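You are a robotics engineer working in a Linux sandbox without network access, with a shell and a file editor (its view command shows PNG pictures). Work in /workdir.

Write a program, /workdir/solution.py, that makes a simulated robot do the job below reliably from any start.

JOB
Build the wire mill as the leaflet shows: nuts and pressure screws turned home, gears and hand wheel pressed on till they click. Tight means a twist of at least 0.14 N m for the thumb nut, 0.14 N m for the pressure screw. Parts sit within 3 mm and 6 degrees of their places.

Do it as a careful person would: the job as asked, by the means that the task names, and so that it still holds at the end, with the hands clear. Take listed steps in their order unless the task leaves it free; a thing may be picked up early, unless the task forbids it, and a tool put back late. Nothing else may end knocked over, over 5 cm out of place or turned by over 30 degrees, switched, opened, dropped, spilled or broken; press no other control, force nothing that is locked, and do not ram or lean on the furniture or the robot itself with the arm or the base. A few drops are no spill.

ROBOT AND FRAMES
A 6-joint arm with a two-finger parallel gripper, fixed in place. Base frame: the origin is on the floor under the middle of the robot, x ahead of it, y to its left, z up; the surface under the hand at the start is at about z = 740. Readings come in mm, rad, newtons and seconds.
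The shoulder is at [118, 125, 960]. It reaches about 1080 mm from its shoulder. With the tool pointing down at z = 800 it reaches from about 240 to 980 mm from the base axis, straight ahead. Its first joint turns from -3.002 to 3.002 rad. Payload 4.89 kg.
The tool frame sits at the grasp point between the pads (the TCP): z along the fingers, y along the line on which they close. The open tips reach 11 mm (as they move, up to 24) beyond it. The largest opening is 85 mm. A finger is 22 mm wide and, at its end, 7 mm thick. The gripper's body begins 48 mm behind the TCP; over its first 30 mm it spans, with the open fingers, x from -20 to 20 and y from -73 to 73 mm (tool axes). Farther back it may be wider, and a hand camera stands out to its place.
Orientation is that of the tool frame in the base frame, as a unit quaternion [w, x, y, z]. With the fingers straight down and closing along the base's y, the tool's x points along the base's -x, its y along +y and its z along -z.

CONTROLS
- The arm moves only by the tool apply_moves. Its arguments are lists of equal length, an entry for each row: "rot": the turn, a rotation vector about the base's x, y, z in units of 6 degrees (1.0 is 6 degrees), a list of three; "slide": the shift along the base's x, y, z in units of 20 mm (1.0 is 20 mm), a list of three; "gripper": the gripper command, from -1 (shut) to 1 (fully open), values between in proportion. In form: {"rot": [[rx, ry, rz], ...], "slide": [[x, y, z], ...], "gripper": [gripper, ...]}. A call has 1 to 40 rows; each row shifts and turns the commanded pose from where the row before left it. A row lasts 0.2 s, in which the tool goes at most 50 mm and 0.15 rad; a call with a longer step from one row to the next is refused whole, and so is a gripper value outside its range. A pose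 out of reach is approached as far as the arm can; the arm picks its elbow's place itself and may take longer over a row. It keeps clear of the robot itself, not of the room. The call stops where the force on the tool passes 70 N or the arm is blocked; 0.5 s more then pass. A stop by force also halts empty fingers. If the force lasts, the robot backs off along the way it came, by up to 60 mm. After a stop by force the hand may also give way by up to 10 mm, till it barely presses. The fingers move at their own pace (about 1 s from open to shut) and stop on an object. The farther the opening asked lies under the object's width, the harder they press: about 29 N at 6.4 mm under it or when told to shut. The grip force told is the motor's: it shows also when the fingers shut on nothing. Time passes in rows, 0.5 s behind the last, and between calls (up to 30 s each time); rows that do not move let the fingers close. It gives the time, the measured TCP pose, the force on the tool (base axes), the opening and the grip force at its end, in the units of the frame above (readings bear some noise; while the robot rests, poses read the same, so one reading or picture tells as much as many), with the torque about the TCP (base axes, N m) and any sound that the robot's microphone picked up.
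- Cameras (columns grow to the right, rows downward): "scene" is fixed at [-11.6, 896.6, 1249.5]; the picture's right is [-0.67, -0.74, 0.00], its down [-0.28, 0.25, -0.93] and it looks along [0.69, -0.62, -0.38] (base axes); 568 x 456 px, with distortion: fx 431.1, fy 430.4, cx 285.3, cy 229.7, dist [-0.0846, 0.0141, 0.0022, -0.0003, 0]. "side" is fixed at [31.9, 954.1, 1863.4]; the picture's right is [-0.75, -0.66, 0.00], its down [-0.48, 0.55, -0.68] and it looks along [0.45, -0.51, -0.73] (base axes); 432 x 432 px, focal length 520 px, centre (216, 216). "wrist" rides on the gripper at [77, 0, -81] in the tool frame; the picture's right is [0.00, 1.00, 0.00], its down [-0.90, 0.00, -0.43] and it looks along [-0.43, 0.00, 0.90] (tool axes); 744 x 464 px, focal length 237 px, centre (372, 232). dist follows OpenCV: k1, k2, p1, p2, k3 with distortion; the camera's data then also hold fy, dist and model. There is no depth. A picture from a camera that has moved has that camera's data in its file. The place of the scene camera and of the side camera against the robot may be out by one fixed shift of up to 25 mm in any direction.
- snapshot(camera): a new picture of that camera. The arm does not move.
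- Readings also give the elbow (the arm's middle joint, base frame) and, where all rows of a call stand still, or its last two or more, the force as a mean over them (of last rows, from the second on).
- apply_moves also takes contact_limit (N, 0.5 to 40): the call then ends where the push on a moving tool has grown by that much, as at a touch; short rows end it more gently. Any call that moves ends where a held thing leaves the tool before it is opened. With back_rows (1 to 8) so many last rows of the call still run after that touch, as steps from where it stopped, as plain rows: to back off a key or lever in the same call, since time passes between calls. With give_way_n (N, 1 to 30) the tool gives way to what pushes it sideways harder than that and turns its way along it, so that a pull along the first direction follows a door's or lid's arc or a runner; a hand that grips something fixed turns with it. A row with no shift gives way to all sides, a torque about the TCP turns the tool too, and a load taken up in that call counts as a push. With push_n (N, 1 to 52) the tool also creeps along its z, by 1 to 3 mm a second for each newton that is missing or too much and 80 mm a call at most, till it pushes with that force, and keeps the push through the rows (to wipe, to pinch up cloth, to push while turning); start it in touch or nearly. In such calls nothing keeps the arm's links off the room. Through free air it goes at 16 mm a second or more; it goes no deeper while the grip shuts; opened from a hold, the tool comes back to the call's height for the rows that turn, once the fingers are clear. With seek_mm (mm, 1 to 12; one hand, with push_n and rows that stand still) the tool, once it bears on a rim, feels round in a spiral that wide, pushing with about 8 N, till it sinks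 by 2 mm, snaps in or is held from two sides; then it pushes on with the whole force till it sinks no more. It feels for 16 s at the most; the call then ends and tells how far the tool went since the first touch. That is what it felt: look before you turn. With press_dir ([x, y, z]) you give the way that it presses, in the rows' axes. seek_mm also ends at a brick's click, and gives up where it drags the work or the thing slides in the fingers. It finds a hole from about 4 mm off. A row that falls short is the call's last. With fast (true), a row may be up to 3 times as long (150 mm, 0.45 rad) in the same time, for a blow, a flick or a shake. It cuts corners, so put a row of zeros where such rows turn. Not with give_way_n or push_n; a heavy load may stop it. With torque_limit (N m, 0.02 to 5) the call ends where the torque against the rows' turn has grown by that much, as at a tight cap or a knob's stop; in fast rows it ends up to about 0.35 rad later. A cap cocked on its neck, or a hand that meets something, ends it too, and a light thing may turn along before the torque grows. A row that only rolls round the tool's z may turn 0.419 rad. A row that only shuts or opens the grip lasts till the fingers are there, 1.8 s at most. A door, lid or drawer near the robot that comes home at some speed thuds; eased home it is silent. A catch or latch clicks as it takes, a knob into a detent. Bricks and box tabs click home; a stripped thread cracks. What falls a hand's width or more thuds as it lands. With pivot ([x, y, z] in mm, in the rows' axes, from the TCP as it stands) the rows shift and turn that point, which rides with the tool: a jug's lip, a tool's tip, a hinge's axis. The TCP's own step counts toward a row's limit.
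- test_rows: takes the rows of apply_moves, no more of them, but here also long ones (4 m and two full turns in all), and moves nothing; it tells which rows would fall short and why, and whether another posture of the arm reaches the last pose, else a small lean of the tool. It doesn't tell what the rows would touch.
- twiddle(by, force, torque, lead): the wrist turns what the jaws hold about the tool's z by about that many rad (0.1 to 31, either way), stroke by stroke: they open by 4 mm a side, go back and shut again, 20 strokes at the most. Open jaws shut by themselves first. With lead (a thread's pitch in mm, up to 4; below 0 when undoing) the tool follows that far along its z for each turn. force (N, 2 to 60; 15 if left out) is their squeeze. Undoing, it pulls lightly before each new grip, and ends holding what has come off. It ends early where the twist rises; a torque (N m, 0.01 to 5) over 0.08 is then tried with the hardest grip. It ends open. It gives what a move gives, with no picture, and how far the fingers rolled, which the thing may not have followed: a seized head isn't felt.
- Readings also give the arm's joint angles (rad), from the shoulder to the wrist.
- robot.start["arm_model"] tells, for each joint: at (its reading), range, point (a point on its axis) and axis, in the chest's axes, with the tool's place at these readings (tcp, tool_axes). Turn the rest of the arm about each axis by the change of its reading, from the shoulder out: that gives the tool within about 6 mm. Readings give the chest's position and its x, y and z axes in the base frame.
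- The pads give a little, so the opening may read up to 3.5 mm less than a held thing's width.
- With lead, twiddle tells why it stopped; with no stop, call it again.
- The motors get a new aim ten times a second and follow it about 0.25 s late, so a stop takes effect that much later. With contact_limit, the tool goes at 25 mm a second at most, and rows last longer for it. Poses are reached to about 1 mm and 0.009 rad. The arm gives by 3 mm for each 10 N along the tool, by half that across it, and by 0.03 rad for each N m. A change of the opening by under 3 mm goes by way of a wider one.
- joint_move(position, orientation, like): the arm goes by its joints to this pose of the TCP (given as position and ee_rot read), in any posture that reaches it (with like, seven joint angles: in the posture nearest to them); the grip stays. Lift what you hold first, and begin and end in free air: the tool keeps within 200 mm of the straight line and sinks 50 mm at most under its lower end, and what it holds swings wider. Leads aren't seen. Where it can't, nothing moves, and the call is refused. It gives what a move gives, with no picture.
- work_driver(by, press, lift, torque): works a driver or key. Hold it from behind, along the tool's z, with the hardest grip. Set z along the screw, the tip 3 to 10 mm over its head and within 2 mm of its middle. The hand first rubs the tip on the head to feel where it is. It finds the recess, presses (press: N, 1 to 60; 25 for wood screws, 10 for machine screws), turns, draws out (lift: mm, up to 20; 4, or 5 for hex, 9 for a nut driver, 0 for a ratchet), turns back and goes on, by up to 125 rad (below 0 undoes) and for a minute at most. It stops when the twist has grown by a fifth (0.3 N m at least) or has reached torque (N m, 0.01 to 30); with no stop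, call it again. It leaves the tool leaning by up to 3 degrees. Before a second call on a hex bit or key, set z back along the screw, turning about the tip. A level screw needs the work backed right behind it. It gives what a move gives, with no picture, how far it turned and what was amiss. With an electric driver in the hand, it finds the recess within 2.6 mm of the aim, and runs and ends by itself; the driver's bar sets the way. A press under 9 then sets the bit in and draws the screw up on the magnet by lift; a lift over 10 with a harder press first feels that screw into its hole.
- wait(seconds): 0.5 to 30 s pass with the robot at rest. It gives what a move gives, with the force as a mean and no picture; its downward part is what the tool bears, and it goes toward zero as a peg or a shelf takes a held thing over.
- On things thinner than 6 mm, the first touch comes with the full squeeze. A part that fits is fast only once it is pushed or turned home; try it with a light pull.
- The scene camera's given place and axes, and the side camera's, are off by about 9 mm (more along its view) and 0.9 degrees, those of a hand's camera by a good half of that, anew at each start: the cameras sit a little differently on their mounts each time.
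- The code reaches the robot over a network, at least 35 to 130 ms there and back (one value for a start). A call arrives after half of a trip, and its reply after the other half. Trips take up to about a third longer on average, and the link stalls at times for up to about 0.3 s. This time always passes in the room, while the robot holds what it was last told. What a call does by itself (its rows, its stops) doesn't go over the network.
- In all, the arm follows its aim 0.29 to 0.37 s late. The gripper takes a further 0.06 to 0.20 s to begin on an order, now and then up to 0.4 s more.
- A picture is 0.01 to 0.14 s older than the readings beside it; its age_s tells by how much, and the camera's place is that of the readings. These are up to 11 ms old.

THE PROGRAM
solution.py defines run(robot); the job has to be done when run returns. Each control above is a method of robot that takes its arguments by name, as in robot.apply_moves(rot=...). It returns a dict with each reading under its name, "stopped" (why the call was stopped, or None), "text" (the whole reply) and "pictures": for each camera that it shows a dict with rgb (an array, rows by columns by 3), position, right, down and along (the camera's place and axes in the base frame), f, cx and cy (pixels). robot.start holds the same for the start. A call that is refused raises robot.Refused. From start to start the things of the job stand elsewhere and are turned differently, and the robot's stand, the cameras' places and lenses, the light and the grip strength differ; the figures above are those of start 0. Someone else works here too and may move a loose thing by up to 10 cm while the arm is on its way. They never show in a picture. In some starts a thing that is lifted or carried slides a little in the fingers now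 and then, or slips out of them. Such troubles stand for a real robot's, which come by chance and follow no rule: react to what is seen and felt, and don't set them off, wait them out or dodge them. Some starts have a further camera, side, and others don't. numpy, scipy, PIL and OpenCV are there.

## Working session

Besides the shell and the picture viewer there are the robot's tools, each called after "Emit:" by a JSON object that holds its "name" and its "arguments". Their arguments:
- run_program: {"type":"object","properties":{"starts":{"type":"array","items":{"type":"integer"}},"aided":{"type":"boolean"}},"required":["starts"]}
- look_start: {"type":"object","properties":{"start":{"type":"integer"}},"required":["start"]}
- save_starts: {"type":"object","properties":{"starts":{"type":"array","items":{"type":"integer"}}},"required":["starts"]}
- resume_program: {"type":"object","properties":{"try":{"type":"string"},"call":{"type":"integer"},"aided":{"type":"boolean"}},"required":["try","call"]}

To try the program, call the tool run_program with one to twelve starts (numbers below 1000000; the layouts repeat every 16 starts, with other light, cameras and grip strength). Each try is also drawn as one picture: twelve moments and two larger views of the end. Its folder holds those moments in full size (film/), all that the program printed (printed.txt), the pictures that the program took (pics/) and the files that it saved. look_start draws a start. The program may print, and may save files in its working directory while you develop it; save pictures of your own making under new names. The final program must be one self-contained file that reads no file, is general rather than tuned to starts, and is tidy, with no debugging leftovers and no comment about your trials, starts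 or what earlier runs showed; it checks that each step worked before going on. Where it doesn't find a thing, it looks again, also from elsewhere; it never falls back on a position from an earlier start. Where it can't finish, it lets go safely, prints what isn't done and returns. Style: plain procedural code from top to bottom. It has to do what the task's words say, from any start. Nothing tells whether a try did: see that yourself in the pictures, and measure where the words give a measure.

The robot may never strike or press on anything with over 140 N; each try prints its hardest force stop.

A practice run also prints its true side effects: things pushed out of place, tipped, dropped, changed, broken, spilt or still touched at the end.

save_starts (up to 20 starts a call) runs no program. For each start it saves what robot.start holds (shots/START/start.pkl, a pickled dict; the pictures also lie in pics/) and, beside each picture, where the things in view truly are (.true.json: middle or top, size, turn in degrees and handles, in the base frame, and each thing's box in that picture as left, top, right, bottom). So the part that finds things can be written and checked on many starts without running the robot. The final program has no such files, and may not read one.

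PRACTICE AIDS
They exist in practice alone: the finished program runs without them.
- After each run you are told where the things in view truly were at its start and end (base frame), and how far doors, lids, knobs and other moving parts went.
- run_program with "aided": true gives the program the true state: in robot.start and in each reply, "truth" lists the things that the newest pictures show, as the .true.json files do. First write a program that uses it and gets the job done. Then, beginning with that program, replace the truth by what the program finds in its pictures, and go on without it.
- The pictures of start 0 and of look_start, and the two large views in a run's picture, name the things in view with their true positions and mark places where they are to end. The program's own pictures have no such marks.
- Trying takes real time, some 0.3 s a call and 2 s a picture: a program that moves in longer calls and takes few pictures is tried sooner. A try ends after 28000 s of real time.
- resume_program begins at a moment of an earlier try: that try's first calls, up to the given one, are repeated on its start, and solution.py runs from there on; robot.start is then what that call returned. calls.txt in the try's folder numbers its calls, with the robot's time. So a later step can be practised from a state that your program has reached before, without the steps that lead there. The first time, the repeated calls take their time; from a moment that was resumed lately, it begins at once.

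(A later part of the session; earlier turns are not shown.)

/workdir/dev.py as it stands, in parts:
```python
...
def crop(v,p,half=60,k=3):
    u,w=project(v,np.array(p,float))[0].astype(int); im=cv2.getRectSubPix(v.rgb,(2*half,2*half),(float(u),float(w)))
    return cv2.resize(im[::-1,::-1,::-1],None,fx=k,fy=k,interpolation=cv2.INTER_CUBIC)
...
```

View /workdir/runs/027_start300/film.png

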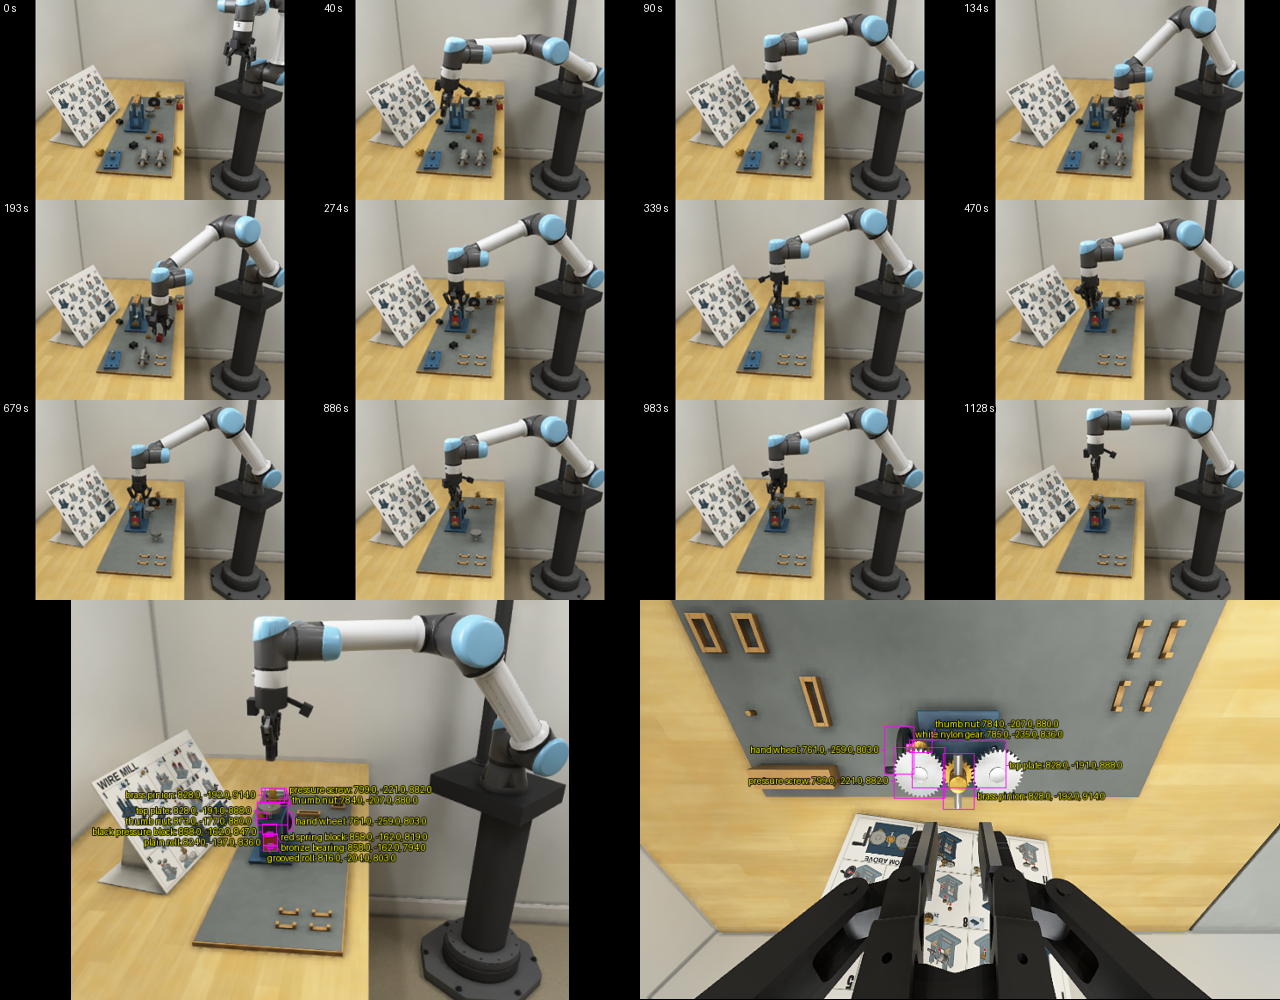

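Emit:
{"name": "run_program", "arguments": {"starts": [312,313,314,315,316,317,318,319,328,329,330,331], "aided": false}}

```text
start 312: the program ran to its end; ended at 1065 s after 548 calls; force stops 0; side effects: none; picture: runs/028_start312/film.png
truly, at the start (base frame, mm): bronze bearing middle [697.0, 601.0, 760.0], turned -79.0 degrees; bronze bearing middle [533.0, 164.0, 760.0], turned -33.0 degrees; red spring block middle [717.0, 499.0, 768.0], turned -62.0 degrees; red spring block middle [613.0, 213.0, 768.0], turned 46.0 degrees; black pressure block middle [647.0, 449.0, 763.0], turned 158.0 degrees; black pressure block middle [490.0, 538.0, 751.0], turned 10.0 degrees; grooved roll middle [576.0, 607.0, 772.0], turned 0.0 degrees; plain roll middle [646.0, 617.0, 772.0], turned 0.0 degrees; top plate middle [761.0, 605.0, 777.0], turned -90.0 degrees; brass pinion middle [617.0, -82.0, 759.0], turned 36.0 degrees; black steel gear middle [571.0, 65.0, 767.0], turned 0.0 degrees; white nylon gear middle [571.0, 5.0, 767.0], turned 0.0 degrees; hand wheel middle [658.0, 113.0, 788.0], turned 180.0 degrees; thumb nut middle [494.0, 353.0, 747.0], turned -86.0 degrees; pressure screw middle [820.0, -16.0, 775.0], turned 14.0 degrees; thumb nut middle [802.0, 690.0, 759.0], turned -105.0 degrees
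truly, at the end (base frame, mm): bronze bearing middle [721.0, 392.0, 794.0], turned -90.0 degrees; bronze bearing middle [721.0, 308.0, 794.0], turned -90.0 degrees; red spring block middle [721.0, 308.0, 819.0], turned -90.0 degrees; red spring block middle [721.0, 392.0, 819.0], turned 90.0 degrees; black pressure block middle [721.0, 308.0, 847.0], turned 90.0 degrees; black pressure block middle [721.0, 392.0, 847.0], turned 90.0 degrees; grooved roll middle [721.0, 333.0, 803.0], turned 0.0 degrees; plain roll middle [721.0, 344.0, 836.0], turned 0.0 degrees; top plate middle [721.0, 349.0, 888.0], turned -90.0 degrees; brass pinion middle [721.0, 350.0, 914.0], turned 90.0 degrees; black steel gear middle [722.0, 289.0, 803.0], turned 0.0 degrees; white nylon gear middle [721.0, 289.0, 836.0], turned 0.0 degrees; hand wheel middle [722.0, 255.0, 803.0], turned 180.0 degrees; thumb nut middle [742.0, 392.0, 880.0], turned -81.0 degrees; pressure screw middle [721.0, 307.0, 882.0], turned -71.0 degrees; thumb nut middle [700.0, 308.0, 880.0], turned -111.0 degrees

start 313: the program ran to its end; ended at 1091 s after 550 calls; force stops 0; side effects: none; picture: runs/028_start313/film.png
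truly, at the start (base frame, mm): bronze bearing middle [532.0, 737.0, 748.0], turned -39.0 degrees; bronze bearing middle [762.0, 454.0, 760.0], turned -56.0 degrees; red spring block middle [698.0, 180.0, 768.0], turned 8.0 degrees; red spring block middle [406.0, 368.0, 757.0], turned 97.0 degrees; black pressure block middle [515.0, 467.0, 763.0], turned -133.0 degrees; black pressure block middle [748.0, 281.0, 763.0], turned 158.0 degrees; grooved roll middle [367.0, 518.0, 772.0], turned 45.0 degrees; plain roll middle [409.0, 575.0, 772.0], turned 45.0 degrees; top plate middle [499.0, 648.0, 777.0], turned -45.0 degrees; brass pinion middle [919.0, 98.0, 753.0], turned -94.0 degrees; black steel gear middle [747.0, 132.0, 767.0], turned 45.0 degrees; white nylon gear middle [789.0, 89.0, 767.0], turned 45.0 degrees; hand wheel middle [774.0, 227.0, 788.0], turned -135.0 degrees; thumb nut middle [645.0, 618.0, 751.0], turned -28.0 degrees; pressure screw middle [833.0, 49.0, 763.0], turned -178.0 degrees; thumb nut middle [431.0, 704.0, 759.0], turned 124.0 degrees
truly, at the end (base frame, mm): bronze bearing middle [621.0, 469.0, 794.0], turned -45.0 degrees; bronze bearing middle [681.0, 409.0, 794.0], turned -45.0 degrees; red spring block middle [621.0, 469.0, 819.0], turned -45.0 degrees; red spring block middle [681.0, 409.0, 819.0], turned 135.0 degrees; black pressure block middle [621.0, 469.0, 847.0], turned -45.0 degrees; black pressure block middle [681.0, 409.0, 847.0], turned 135.0 degrees; grooved roll middle [663.0, 427.0, 803.0], turned 45.0 degrees; plain roll middle [656.0, 434.0, 836.0], turned 46.0 degrees; top plate middle [651.0, 439.0, 888.0], turned -45.0 degrees; brass pinion middle [651.0, 439.0, 914.0], turned 135.0 degrees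; black steel gear middle [695.0, 396.0, 803.0], turned 45.0 degrees; white nylon gear middle [695.0, 395.0, 835.0], turned 46.0 degrees; hand wheel middle [718.0, 372.0, 803.0], turned -135.0 degrees; thumb nut middle [666.0, 394.0, 880.0], turned -37.0 degrees; pressure screw middle [680.0, 409.0, 882.0], turned 145.0 degrees; thumb nut middle [637.0, 483.0, 880.0], turned 115.0 degrees

start 314: the program ran to its end; ended at 1026 s after 514 calls; force stops 0; side effects: none; picture: runs/028_start314/film.png
truly, at the start (base frame, mm): bronze bearing middle [558.0, 281.0, 760.0], turned -157.0 degrees; bronze bearing middle [502.0, 386.0, 751.0], turned 157.0 degrees; red spring block middle [760.0, 457.0, 768.0], turned -38.0 degrees; red spring block middle [505.0, 453.0, 756.0], turned -123.0 degrees; black pressure block middle [638.0, 446.0, 763.0], turned -97.0 degrees; black pressure block middle [781.0, 255.0, 763.0], turned -85.0 degrees; grooved roll middle [576.0, 607.0, 772.0], turned 0.0 degrees; plain roll middle [646.0, 617.0, 772.0], turned 0.0 degrees; top plate middle [805.0, 644.0, 777.0], turned 72.0 degrees; brass pinion middle [516.0, -50.0, 759.0], turned -67.0 degrees; black steel gear middle [571.0, 65.0, 767.0], turned 0.0 degrees; white nylon gear middle [571.0, 5.0, 767.0], turned 0.0 degrees; hand wheel middle [658.0, 113.0, 788.0], turned 180.0 degrees; thumb nut middle [512.0, 657.0, 751.0], turned 91.0 degrees; pressure screw middle [847.0, -37.0, 763.0], turned 10.0 degrees; thumb nut middle [763.0, 548.0, 759.0], turned 95.0 degrees
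truly, at the end (base frame, mm): bronze bearing middle [721.0, 392.0, 794.0], turned -90.0 degrees; bronze bearing middle [721.0, 307.0, 794.0], turned -90.0 degrees; red spring block middle [721.0, 308.0, 819.0], turned -90.0 degrees; red spring block middle [721.0, 392.0, 819.0], turned -90.0 degrees; black pressure block middle [721.0, 392.0, 847.0], turned -90.0 degrees; black pressure block middle [721.0, 308.0, 847.0], turned -91.0 degrees; grooved roll middle [721.0, 333.0, 803.0], turned 0.0 degrees; plain roll middle [721.0, 343.0, 836.0], turned 0.0 degrees; top plate middle [721.0, 350.0, 888.0], turned 90.0 degrees; brass pinion middle [721.0, 350.0, 914.0], turned -90.0 degrees; black steel gear middle [721.0, 288.0, 803.0], turned 0.0 degrees; white nylon gear middle [721.0, 288.0, 836.0], turned 0.0 degrees; hand wheel middle [721.0, 255.0, 803.0], turned 179.0 degrees; thumb nut middle [700.0, 308.0, 880.0], turned 11.0 degrees; pressure screw middle [721.0, 392.0, 882.0], turned -1.0 degrees; thumb nut middle [742.0, 392.0, 880.0], turned 89.0 degrees

start 315: the program ran to its end; ended at 1085 s after 533 calls; force stops 0; side effects: none; picture: runs/028_start315/film.png
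truly, at the start (base frame, mm): bronze bearing middle [565.0, 338.0, 756.0], turned 145.0 degrees; bronze bearing middle [868.0, 392.0, 760.0], turned 15.0 degrees; red spring block middle [857.0, 462.0, 768.0], turned 62.0 degrees; red spring block middle [860.0, 339.0, 768.0], turned -176.0 degrees; black pressure block middle [569.0, 444.0, 761.0], turned 129.0 degrees; black pressure block middle [765.0, 465.0, 763.0], turned 43.0 degrees; grooved roll middle [626.0, 607.0, 772.0], turned 0.0 degrees; plain roll middle [696.0, 618.0, 772.0], turned 0.0 degrees; top plate middle [837.0, 667.0, 777.0], turned 134.0 degrees; brass pinion middle [667.0, -72.0, 759.0], turned -177.0 degrees; black steel gear middle [621.0, 65.0, 767.0], turned 0.0 degrees; white nylon gear middle [621.0, 5.0, 767.0], turned 0.0 degrees; hand wheel middle [708.0, 113.0, 788.0], turned 180.0 degrees; thumb nut middle [679.0, 314.0, 759.0], turned 41.0 degrees; pressure screw middle [764.0, 236.0, 775.0], turned 119.0 degrees; thumb nut middle [620.0, 341.0, 759.0], turned -68.0 degrees
truly, at the end (base frame, mm): bronze bearing middle [771.0, 393.0, 794.0], turned 90.0 degrees; bronze bearing middle [771.0, 308.0, 794.0], turned 90.0 degrees; red spring block middle [772.0, 308.0, 819.0], turned 90.0 degrees; red spring block middle [771.0, 393.0, 819.0], turned -90.0 degrees; black pressure block middle [771.0, 308.0, 847.0], turned 91.0 degrees; black pressure block middle [771.0, 393.0, 847.0], turned 90.0 degrees; grooved roll middle [771.0, 333.0, 803.0], turned 0.0 degrees; plain roll middle [771.0, 344.0, 836.0], turned 1.0 degrees; top plate middle [771.0, 350.0, 888.0], turned 90.0 degrees; brass pinion middle [771.0, 351.0, 914.0], turned -90.0 degrees; black steel gear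 middle [771.0, 289.0, 803.0], turned 0.0 degrees; white nylon gear middle [772.0, 289.0, 836.0], turned 1.0 degrees; hand wheel middle [772.0, 255.0, 803.0], turned 180.0 degrees; thumb nut middle [750.0, 308.0, 880.0], turned 38.0 degrees; pressure screw middle [771.0, 392.0, 882.0], turned 91.0 degrees; thumb nut middle [792.0, 392.0, 880.0], turned -77.0 degrees

start 316: the program ran to its end; ended at 1091 s after 535 calls; force stops 0; side effects: none; picture: runs/028_start316/film.png
truly, at the start (base frame, mm): bronze bearing middle [1087.0, -112.0, 754.0], turned -165.0 degrees; bronze bearing middle [816.0, 97.0, 754.0], turned -70.0 degrees; red spring block middle [825.0, -13.0, 768.0], turned -59.0 degrees; red spring block middle [504.0, -210.0, 756.0], turned 60.0 degrees; black pressure block middle [950.0, -48.0, 763.0], turned 98.0 degrees; black pressure block middle [887.0, -273.0, 763.0], turned 9.0 degrees; grooved roll middle [907.0, 93.0, 772.0], turned -45.0 degrees; plain roll middle [964.0, 51.0, 772.0], turned -45.0 degrees; top plate middle [1071.0, -23.0, 777.0], turned -129.0 degrees; brass pinion middle [488.0, -437.0, 759.0], turned 98.0 degrees; black steel gear middle [520.0, -287.0, 767.0], turned -45.0 degrees; white nylon gear middle [478.0, -330.0, 767.0], turned -45.0 degrees; hand wheel middle [616.0, -314.0, 788.0], turned 135.0 degrees; thumb nut middle [799.0, -89.0, 759.0], turned -86.0 degrees; pressure screw middle [439.0, -281.0, 763.0], turned 143.0 degrees; thumb nut middle [855.0, -64.0, 759.0], turned 98.0 degrees
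truly, at the end (base frame, mm): bronze bearing middle [798.0, -221.0, 794.0], turned -135.0 degrees; bronze bearing middle [857.0, -161.0, 794.0], turned -135.0 degrees; red spring block middle [858.0, -161.0, 819.0], turned -135.0 degrees; red spring block middle [798.0, -221.0, 819.0], turned 45.0 degrees; black pressure block middle [858.0, -161.0, 847.0], turned 45.0 degrees; black pressure block middle [798.0, -221.0, 847.0], turned 45.0 degrees; grooved roll middle [815.0, -203.0, 803.0], turned -45.0 degrees; plain roll middle [823.0, -196.0, 836.0], turned -45.0 degrees; top plate middle [828.0, -191.0, 888.0], turned -135.0 degrees; brass pinion middle [828.0, -192.0, 914.0], turned 49.0 degrees; black steel gear middle [784.0, -235.0, 803.0], turned -45.0 degrees; white nylon gear middle [784.0, -235.0, 836.0], turned -45.0 degrees; hand wheel middle [761.0, -258.0, 803.0], turned 134.0 degrees; thumb nut middle [783.0, -206.0, 880.0], turned -92.0 degrees; pressure screw middle [799.0, -221.0, 882.0], turned 169.0 degrees; thumb nut middle [872.0, -176.0, 880.0], turned 92.0 degrees

start 317: the program ran to its end; ended at 1046 s after 499 calls; force stops 0; side effects: none; picture: runs/028_start317/film.png
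truly, at the start (base frame, mm): bronze bearing middle [594.0, 761.0, 760.0], turned -4.0 degrees; bronze bearing middle [399.0, 560.0, 748.0], turned -133.0 degrees; red spring block middle [389.0, 745.0, 756.0], turned -1.0 degrees; red spring block middle [584.0, 272.0, 768.0], turned 161.0 degrees; black pressure block middle [485.0, 249.0, 763.0], turned -20.0 degrees; black pressure block middle [713.0, 267.0, 763.0], turned -149.0 degrees; grooved roll middle [476.0, 707.0, 772.0], turned 0.0 degrees; plain roll middle [546.0, 718.0, 772.0], turned 0.0 degrees; top plate middle [717.0, 746.0, 777.0], turned -159.0 degrees; brass pinion middle [432.0, 265.0, 771.0], turned 160.0 degrees; black steel gear middle [471.0, 165.0, 767.0], turned 0.0 degrees; white nylon gear middle [471.0, 105.0, 767.0], turned 0.0 degrees; hand wheel middle [558.0, 214.0, 788.0], turned 180.0 degrees; thumb nut middle [400.0, 444.0, 747.0], turned 141.0 degrees; pressure screw middle [767.0, 79.0, 763.0], turned 115.0 degrees; thumb nut middle [662.0, 659.0, 759.0], turned -139.0 degrees
truly, at the end (base frame, mm): bronze bearing middle [621.0, 408.0, 794.0], turned 90.0 degrees; bronze bearing middle [621.0, 493.0, 794.0], turned -90.0 degrees; red spring block middle [621.0, 409.0, 819.0], turned -90.0 degrees; red spring block middle [621.0, 493.0, 819.0], turned 90.0 degrees; black pressure block middle [621.0, 409.0, 847.0], turned -90.0 degrees; black pressure block middle [621.0, 493.0, 847.0], turned -90.0 degrees; grooved roll middle [621.0, 433.0, 803.0], turned 0.0 degrees; plain roll middle [621.0, 444.0, 836.0], turned 0.0 degrees; top plate middle [621.0, 450.0, 888.0], turned -90.0 degrees; brass pinion middle [621.0, 450.0, 914.0], turned 90.0 degrees; black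 steel gear middle [621.0, 389.0, 803.0], turned 0.0 degrees; white nylon gear middle [621.0, 389.0, 836.0], turned 0.0 degrees; hand wheel middle [621.0, 356.0, 803.0], turned 179.0 degrees; thumb nut middle [642.0, 492.0, 880.0], turned 140.0 degrees; pressure screw middle [620.0, 492.0, 882.0], turned 74.0 degrees; thumb nut middle [600.0, 408.0, 880.0], turned -140.0 degrees

start 318: the program ran to its end; ended at 1119 s after 565 calls; force stops 0; side effects: none; picture: runs/028_start318/film.png
truly, at the start (base frame, mm): bronze bearing middle [640.0, 249.0, 760.0], turned -134.0 degrees; bronze bearing middle [620.0, 43.0, 760.0], turned -8.0 degrees; red spring block middle [774.0, 539.0, 768.0], turned 142.0 degrees; red spring block middle [709.0, 236.0, 768.0], turned 79.0 degrees; black pressure block middle [483.0, 228.0, 763.0], turned -178.0 degrees; black pressure block middle [773.0, 180.0, 763.0], turned 119.0 degrees; grooved roll middle [526.0, 607.0, 772.0], turned 0.0 degrees; plain roll middle [596.0, 618.0, 772.0], turned 0.0 degrees; top plate middle [692.0, 639.0, 777.0], turned 61.0 degrees; brass pinion middle [450.0, 144.0, 759.0], turned -166.0 degrees; black steel gear middle [521.0, 65.0, 767.0], turned 0.0 degrees; white nylon gear middle [521.0, 5.0, 767.0], turned 0.0 degrees; hand wheel middle [608.0, 114.0, 788.0], turned 180.0 degrees; thumb nut middle [589.0, 502.0, 759.0], turned 80.0 degrees; pressure screw middle [537.0, 336.0, 775.0], turned -178.0 degrees; thumb nut middle [580.0, 226.0, 759.0], turned 105.0 degrees
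truly, at the end (base frame, mm): bronze bearing middle [671.0, 309.0, 794.0], turned -90.0 degrees; bronze bearing middle [671.0, 393.0, 794.0], turned -90.0 degrees; red spring block middle [670.0, 393.0, 819.0], turned 90.0 degrees; red spring block middle [671.0, 308.0, 819.0], turned 90.0 degrees; black pressure block middle [671.0, 393.0, 847.0], turned -90.0 degrees; black pressure block middle [671.0, 308.0, 847.0], turned 90.0 degrees; grooved roll middle [671.0, 333.0, 803.0], turned 0.0 degrees; plain roll middle [671.0, 344.0, 836.0], turned 0.0 degrees; top plate middle [671.0, 351.0, 888.0], turned 89.0 degrees; brass pinion middle [671.0, 351.0, 914.0], turned -90.0 degrees; black steel gear middle [671.0, 289.0, 803.0], turned 0.0 degrees; white nylon gear middle [671.0, 289.0, 836.0], turned 0.0 degrees; hand wheel middle [671.0, 255.0, 803.0], turned 179.0 degrees; thumb nut middle [692.0, 392.0, 880.0], turned 71.0 degrees; pressure screw middle [670.0, 309.0, 882.0], turned 130.0 degrees; thumb nut middle [650.0, 308.0, 880.0], turned 104.0 degrees

start 319: the program ran to its end; ended at 1217 s after 605 calls; force stops 0; side effects: none; picture: runs/028_start319/film.png
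truly, at the start (base frame, mm): bronze bearing middle [668.0, 591.0, 760.0], turned -155.0 degrees; bronze bearing middle [753.0, 552.0, 760.0], turned -101.0 degrees; red spring block middle [638.0, 845.0, 751.0], turned 117.0 degrees; red spring block middle [792.0, 281.0, 768.0], turned -90.0 degrees; black pressure block middle [587.0, 221.0, 763.0], turned 55.0 degrees; black pressure block middle [720.0, 149.0, 763.0], turned 110.0 degrees; grooved roll middle [576.0, 707.0, 772.0], turned 0.0 degrees; plain roll middle [646.0, 718.0, 772.0], turned 0.0 degrees; top plate middle [733.0, 744.0, 777.0], turned -54.0 degrees; brass pinion middle [825.0, 38.0, 753.0], turned -34.0 degrees; black steel gear middle [571.0, 165.0, 767.0], turned 0.0 degrees; white nylon gear middle [571.0, 105.0, 767.0], turned 0.0 degrees; hand wheel middle [658.0, 214.0, 788.0], turned 180.0 degrees; thumb nut middle [635.0, 455.0, 759.0], turned -35.0 degrees; pressure screw middle [517.0, 228.0, 763.0], turned 69.0 degrees; thumb nut middle [647.0, 289.0, 759.0], turned 8.0 degrees
truly, at the end (base frame, mm): bronze bearing middle [720.0, 492.0, 794.0], turned -90.0 degrees; bronze bearing middle [720.0, 407.0, 794.0], turned -90.0 degrees; red spring block middle [720.0, 408.0, 819.0], turned 90.0 degrees; red spring block middle [720.0, 492.0, 819.0], turned -90.0 degrees; black pressure block middle [720.0, 408.0, 847.0], turned 90.0 degrees; black pressure block middle [720.0, 492.0, 847.0], turned 90.0 degrees; grooved roll middle [720.0, 432.0, 803.0], turned 0.0 degrees; plain roll middle [720.0, 443.0, 836.0], turned 1.0 degrees; top plate middle [721.0, 450.0, 888.0], turned -90.0 degrees; brass pinion middle [721.0, 450.0, 914.0], turned 90.0 degrees; black steel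 gear middle [720.0, 388.0, 803.0], turned 0.0 degrees; white nylon gear middle [720.0, 388.0, 835.0], turned 1.0 degrees; hand wheel middle [720.0, 355.0, 803.0], turned 179.0 degrees; thumb nut middle [699.0, 407.0, 880.0], turned -34.0 degrees; pressure screw middle [721.0, 492.0, 882.0], turned 19.0 degrees; thumb nut middle [742.0, 491.0, 880.0], turned 9.0 degrees

start 328: the program ran to its end; ended at 1060 s after 560 calls; force stops 0; side effects: none; picture: runs/028_start328/film.png
truly, at the start (base frame, mm): bronze bearing middle [697.0, 601.0, 760.0], turned -79.0 degrees; bronze bearing middle [533.0, 164.0, 760.0], turned -33.0 degrees; red spring block middle [717.0, 499.0, 768.0], turned -62.0 degrees; red spring block middle [613.0, 213.0, 768.0], turned 46.0 degrees; black pressure block middle [647.0, 449.0, 763.0], turned 158.0 degrees; black pressure block middle [490.0, 538.0, 751.0], turned 10.0 degrees; grooved roll middle [576.0, 607.0, 772.0], turned 0.0 degrees; plain roll middle [646.0, 617.0, 772.0], turned 0.0 degrees; top plate middle [761.0, 605.0, 777.0], turned -90.0 degrees; brass pinion middle [617.0, -82.0, 759.0], turned 36.0 degrees; black steel gear middle [571.0, 65.0, 767.0], turned 0.0 degrees; white nylon gear middle [571.0, 5.0, 767.0], turned 0.0 degrees; hand wheel middle [658.0, 113.0, 788.0], turned 180.0 degrees; thumb nut middle [494.0, 353.0, 747.0], turned -86.0 degrees; pressure screw middle [820.0, -16.0, 775.0], turned 14.0 degrees; thumb nut middle [802.0, 690.0, 759.0], turned -105.0 degrees
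truly, at the end (base frame, mm): bronze bearing middle [720.0, 393.0, 794.0], turned -90.0 degrees; bronze bearing middle [720.0, 308.0, 794.0], turned -90.0 degrees; red spring block middle [720.0, 309.0, 819.0], turned -90.0 degrees; red spring block middle [720.0, 393.0, 819.0], turned 90.0 degrees; black pressure block middle [721.0, 308.0, 847.0], turned 90.0 degrees; black pressure block middle [720.0, 393.0, 847.0], turned 90.0 degrees; grooved roll middle [720.0, 333.0, 803.0], turned 0.0 degrees; plain roll middle [720.0, 344.0, 836.0], turned 0.0 degrees; top plate middle [721.0, 350.0, 888.0], turned -90.0 degrees; brass pinion middle [721.0, 350.0, 914.0], turned 90.0 degrees; black steel gear middle [721.0, 289.0, 803.0], turned 0.0 degrees; white nylon gear middle [720.0, 289.0, 836.0], turned 0.0 degrees; hand wheel middle [721.0, 255.0, 803.0], turned 180.0 degrees; thumb nut middle [741.0, 392.0, 880.0], turned -88.0 degrees; pressure screw middle [721.0, 308.0, 882.0], turned -12.0 degrees; thumb nut middle [700.0, 308.0, 880.0], turned -110.0 degrees

start 329: the program ran to its end; ended at 1224 s after 603 calls; force stops 0; side effects: none; picture: runs/028_start329/film.png
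truly, at the start (base frame, mm): bronze bearing middle [532.0, 737.0, 748.0], turned -39.0 degrees; bronze bearing middle [762.0, 454.0, 760.0], turned -56.0 degrees; red spring block middle [698.0, 180.0, 768.0], turned 8.0 degrees; red spring block middle [406.0, 368.0, 757.0], turned 97.0 degrees; black pressure block middle [515.0, 467.0, 763.0], turned -133.0 degrees; black pressure block middle [748.0, 281.0, 763.0], turned 158.0 degrees; grooved roll middle [367.0, 518.0, 772.0], turned 45.0 degrees; plain roll middle [409.0, 575.0, 772.0], turned 45.0 degrees; top plate middle [499.0, 648.0, 777.0], turned -45.0 degrees; brass pinion middle [919.0, 98.0, 753.0], turned -94.0 degrees; black steel gear middle [747.0, 132.0, 767.0], turned 45.0 degrees; white nylon gear middle [789.0, 89.0, 767.0], turned 45.0 degrees; hand wheel middle [774.0, 227.0, 788.0], turned -135.0 degrees; thumb nut middle [645.0, 618.0, 751.0], turned -28.0 degrees; pressure screw middle [833.0, 49.0, 763.0], turned -178.0 degrees; thumb nut middle [431.0, 704.0, 759.0], turned 124.0 degrees
truly, at the end (base frame, mm): bronze bearing middle [621.0, 469.0, 794.0], turned -45.0 degrees; bronze bearing middle [681.0, 409.0, 794.0], turned -45.0 degrees; red spring block middle [621.0, 469.0, 819.0], turned -45.0 degrees; red spring block middle [681.0, 409.0, 819.0], turned 135.0 degrees; black pressure block middle [621.0, 469.0, 847.0], turned -45.0 degrees; black pressure block middle [681.0, 409.0, 847.0], turned 135.0 degrees; grooved roll middle [663.0, 427.0, 803.0], turned 45.0 degrees; plain roll middle [656.0, 434.0, 836.0], turned 46.0 degrees; top plate middle [651.0, 439.0, 888.0], turned -45.0 degrees; brass pinion middle [651.0, 438.0, 914.0], turned -45.0 degrees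; black steel gear middle [694.0, 396.0, 803.0], turned 45.0 degrees; white nylon gear middle [694.0, 396.0, 835.0], turned 46.0 degrees; hand wheel middle [718.0, 372.0, 803.0], turned -136.0 degrees; thumb nut middle [666.0, 395.0, 880.0], turned 61.0 degrees; pressure screw middle [681.0, 409.0, 882.0], turned 135.0 degrees; thumb nut middle [636.0, 484.0, 880.0], turned 116.0 degrees

start 330: the program ran to its end; ended at 1211 s after 627 calls; force stops 0; side effects: none; picture: runs/028_start330/film.png
truly, at the start (base frame, mm): bronze bearing middle [558.0, 281.0, 760.0], turned -157.0 degrees; bronze bearing middle [502.0, 386.0, 751.0], turned 157.0 degrees; red spring block middle [760.0, 457.0, 768.0], turned -38.0 degrees; red spring block middle [505.0, 453.0, 756.0], turned -123.0 degrees; black pressure block middle [638.0, 446.0, 763.0], turned -97.0 degrees; black pressure block middle [781.0, 255.0, 763.0], turned -85.0 degrees; grooved roll middle [576.0, 607.0, 772.0], turned 0.0 degrees; plain roll middle [646.0, 617.0, 772.0], turned 0.0 degrees; top plate middle [805.0, 644.0, 777.0], turned 72.0 degrees; brass pinion middle [516.0, -50.0, 759.0], turned -67.0 degrees; black steel gear middle [571.0, 65.0, 767.0], turned 0.0 degrees; white nylon gear middle [571.0, 5.0, 767.0], turned 0.0 degrees; hand wheel middle [658.0, 113.0, 788.0], turned 180.0 degrees; thumb nut middle [512.0, 657.0, 751.0], turned 91.0 degrees; pressure screw middle [847.0, -37.0, 763.0], turned 10.0 degrees; thumb nut middle [763.0, 548.0, 759.0], turned 95.0 degrees
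truly, at the end (base frame, mm): bronze bearing middle [721.0, 393.0, 794.0], turned -90.0 degrees; bronze bearing middle [721.0, 308.0, 794.0], turned -90.0 degrees; red spring block middle [721.0, 309.0, 819.0], turned -90.0 degrees; red spring block middle [721.0, 393.0, 819.0], turned -90.0 degrees; black pressure block middle [721.0, 393.0, 847.0], turned -90.0 degrees; black pressure block middle [721.0, 308.0, 847.0], turned -90.0 degrees; grooved roll middle [721.0, 333.0, 803.0], turned 0.0 degrees; plain roll middle [721.0, 344.0, 836.0], turned 0.0 degrees; top plate middle [721.0, 350.0, 888.0], turned 90.0 degrees; brass pinion middle [721.0, 350.0, 914.0], turned 90.0 degrees; black steel gear middle [721.0, 289.0, 803.0], turned 0.0 degrees; white nylon gear middle [721.0, 289.0, 836.0], turned 0.0 degrees; hand wheel middle [721.0, 255.0, 803.0], turned 180.0 degrees; thumb nut middle [700.0, 308.0, 880.0], turned 29.0 degrees; pressure screw middle [721.0, 392.0, 882.0], turned 14.0 degrees; thumb nut middle [742.0, 392.0, 880.0], turned 89.0 degrees

start 331: the program ran to its end; ended at 1053 s after 523 calls; force stops 0; side effects: none; picture: runs/028_start331/film.png
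truly, at the start (base frame, mm): bronze bearing middle [565.0, 338.0, 756.0], turned 145.0 degrees; bronze bearing middle [868.0, 392.0, 760.0], turned 15.0 degrees; red spring block middle [857.0, 462.0, 768.0], turned 62.0 degrees; red spring block middle [860.0, 339.0, 768.0], turned -176.0 degrees; black pressure block middle [569.0, 444.0, 761.0], turned 129.0 degrees; black pressure block middle [765.0, 465.0, 763.0], turned 43.0 degrees; grooved roll middle [626.0, 607.0, 772.0], turned 0.0 degrees; plain roll middle [696.0, 618.0, 772.0], turned 0.0 degrees; top plate middle [837.0, 667.0, 777.0], turned 134.0 degrees; brass pinion middle [667.0, -72.0, 759.0], turned -177.0 degrees; black steel gear middle [621.0, 65.0, 767.0], turned 0.0 degrees; white nylon gear middle [621.0, 5.0, 767.0], turned 0.0 degrees; hand wheel middle [708.0, 114.0, 788.0], turned 180.0 degrees; thumb nut middle [679.0, 314.0, 759.0], turned 41.0 degrees; pressure screw middle [764.0, 236.0, 775.0], turned 119.0 degrees; thumb nut middle [620.0, 341.0, 759.0], turned -68.0 degrees
truly, at the end (base frame, mm): bronze bearing middle [770.0, 392.0, 794.0], turned 90.0 degrees; bronze bearing middle [771.0, 308.0, 794.0], turned -90.0 degrees; red spring block middle [771.0, 308.0, 819.0], turned 90.0 degrees; red spring block middle [771.0, 392.0, 819.0], turned -90.0 degrees; black pressure block middle [771.0, 308.0, 847.0], turned 90.0 degrees; black pressure block middle [771.0, 392.0, 847.0], turned 90.0 degrees; grooved roll middle [771.0, 333.0, 803.0], turned 0.0 degrees; plain roll middle [771.0, 343.0, 836.0], turned 0.0 degrees; top plate middle [771.0, 351.0, 888.0], turned 90.0 degrees; brass pinion middle [771.0, 351.0, 914.0], turned -90.0 degrees; black steel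 gear middle [771.0, 289.0, 803.0], turned 0.0 degrees; white nylon gear middle [771.0, 289.0, 836.0], turned 0.0 degrees; hand wheel middle [771.0, 255.0, 803.0], turned 179.0 degrees; thumb nut middle [750.0, 308.0, 880.0], turned 39.0 degrees; pressure screw middle [771.0, 393.0, 882.0], turned 124.0 degrees; thumb nut middle [792.0, 392.0, 880.0], turned -79.0 degrees
```

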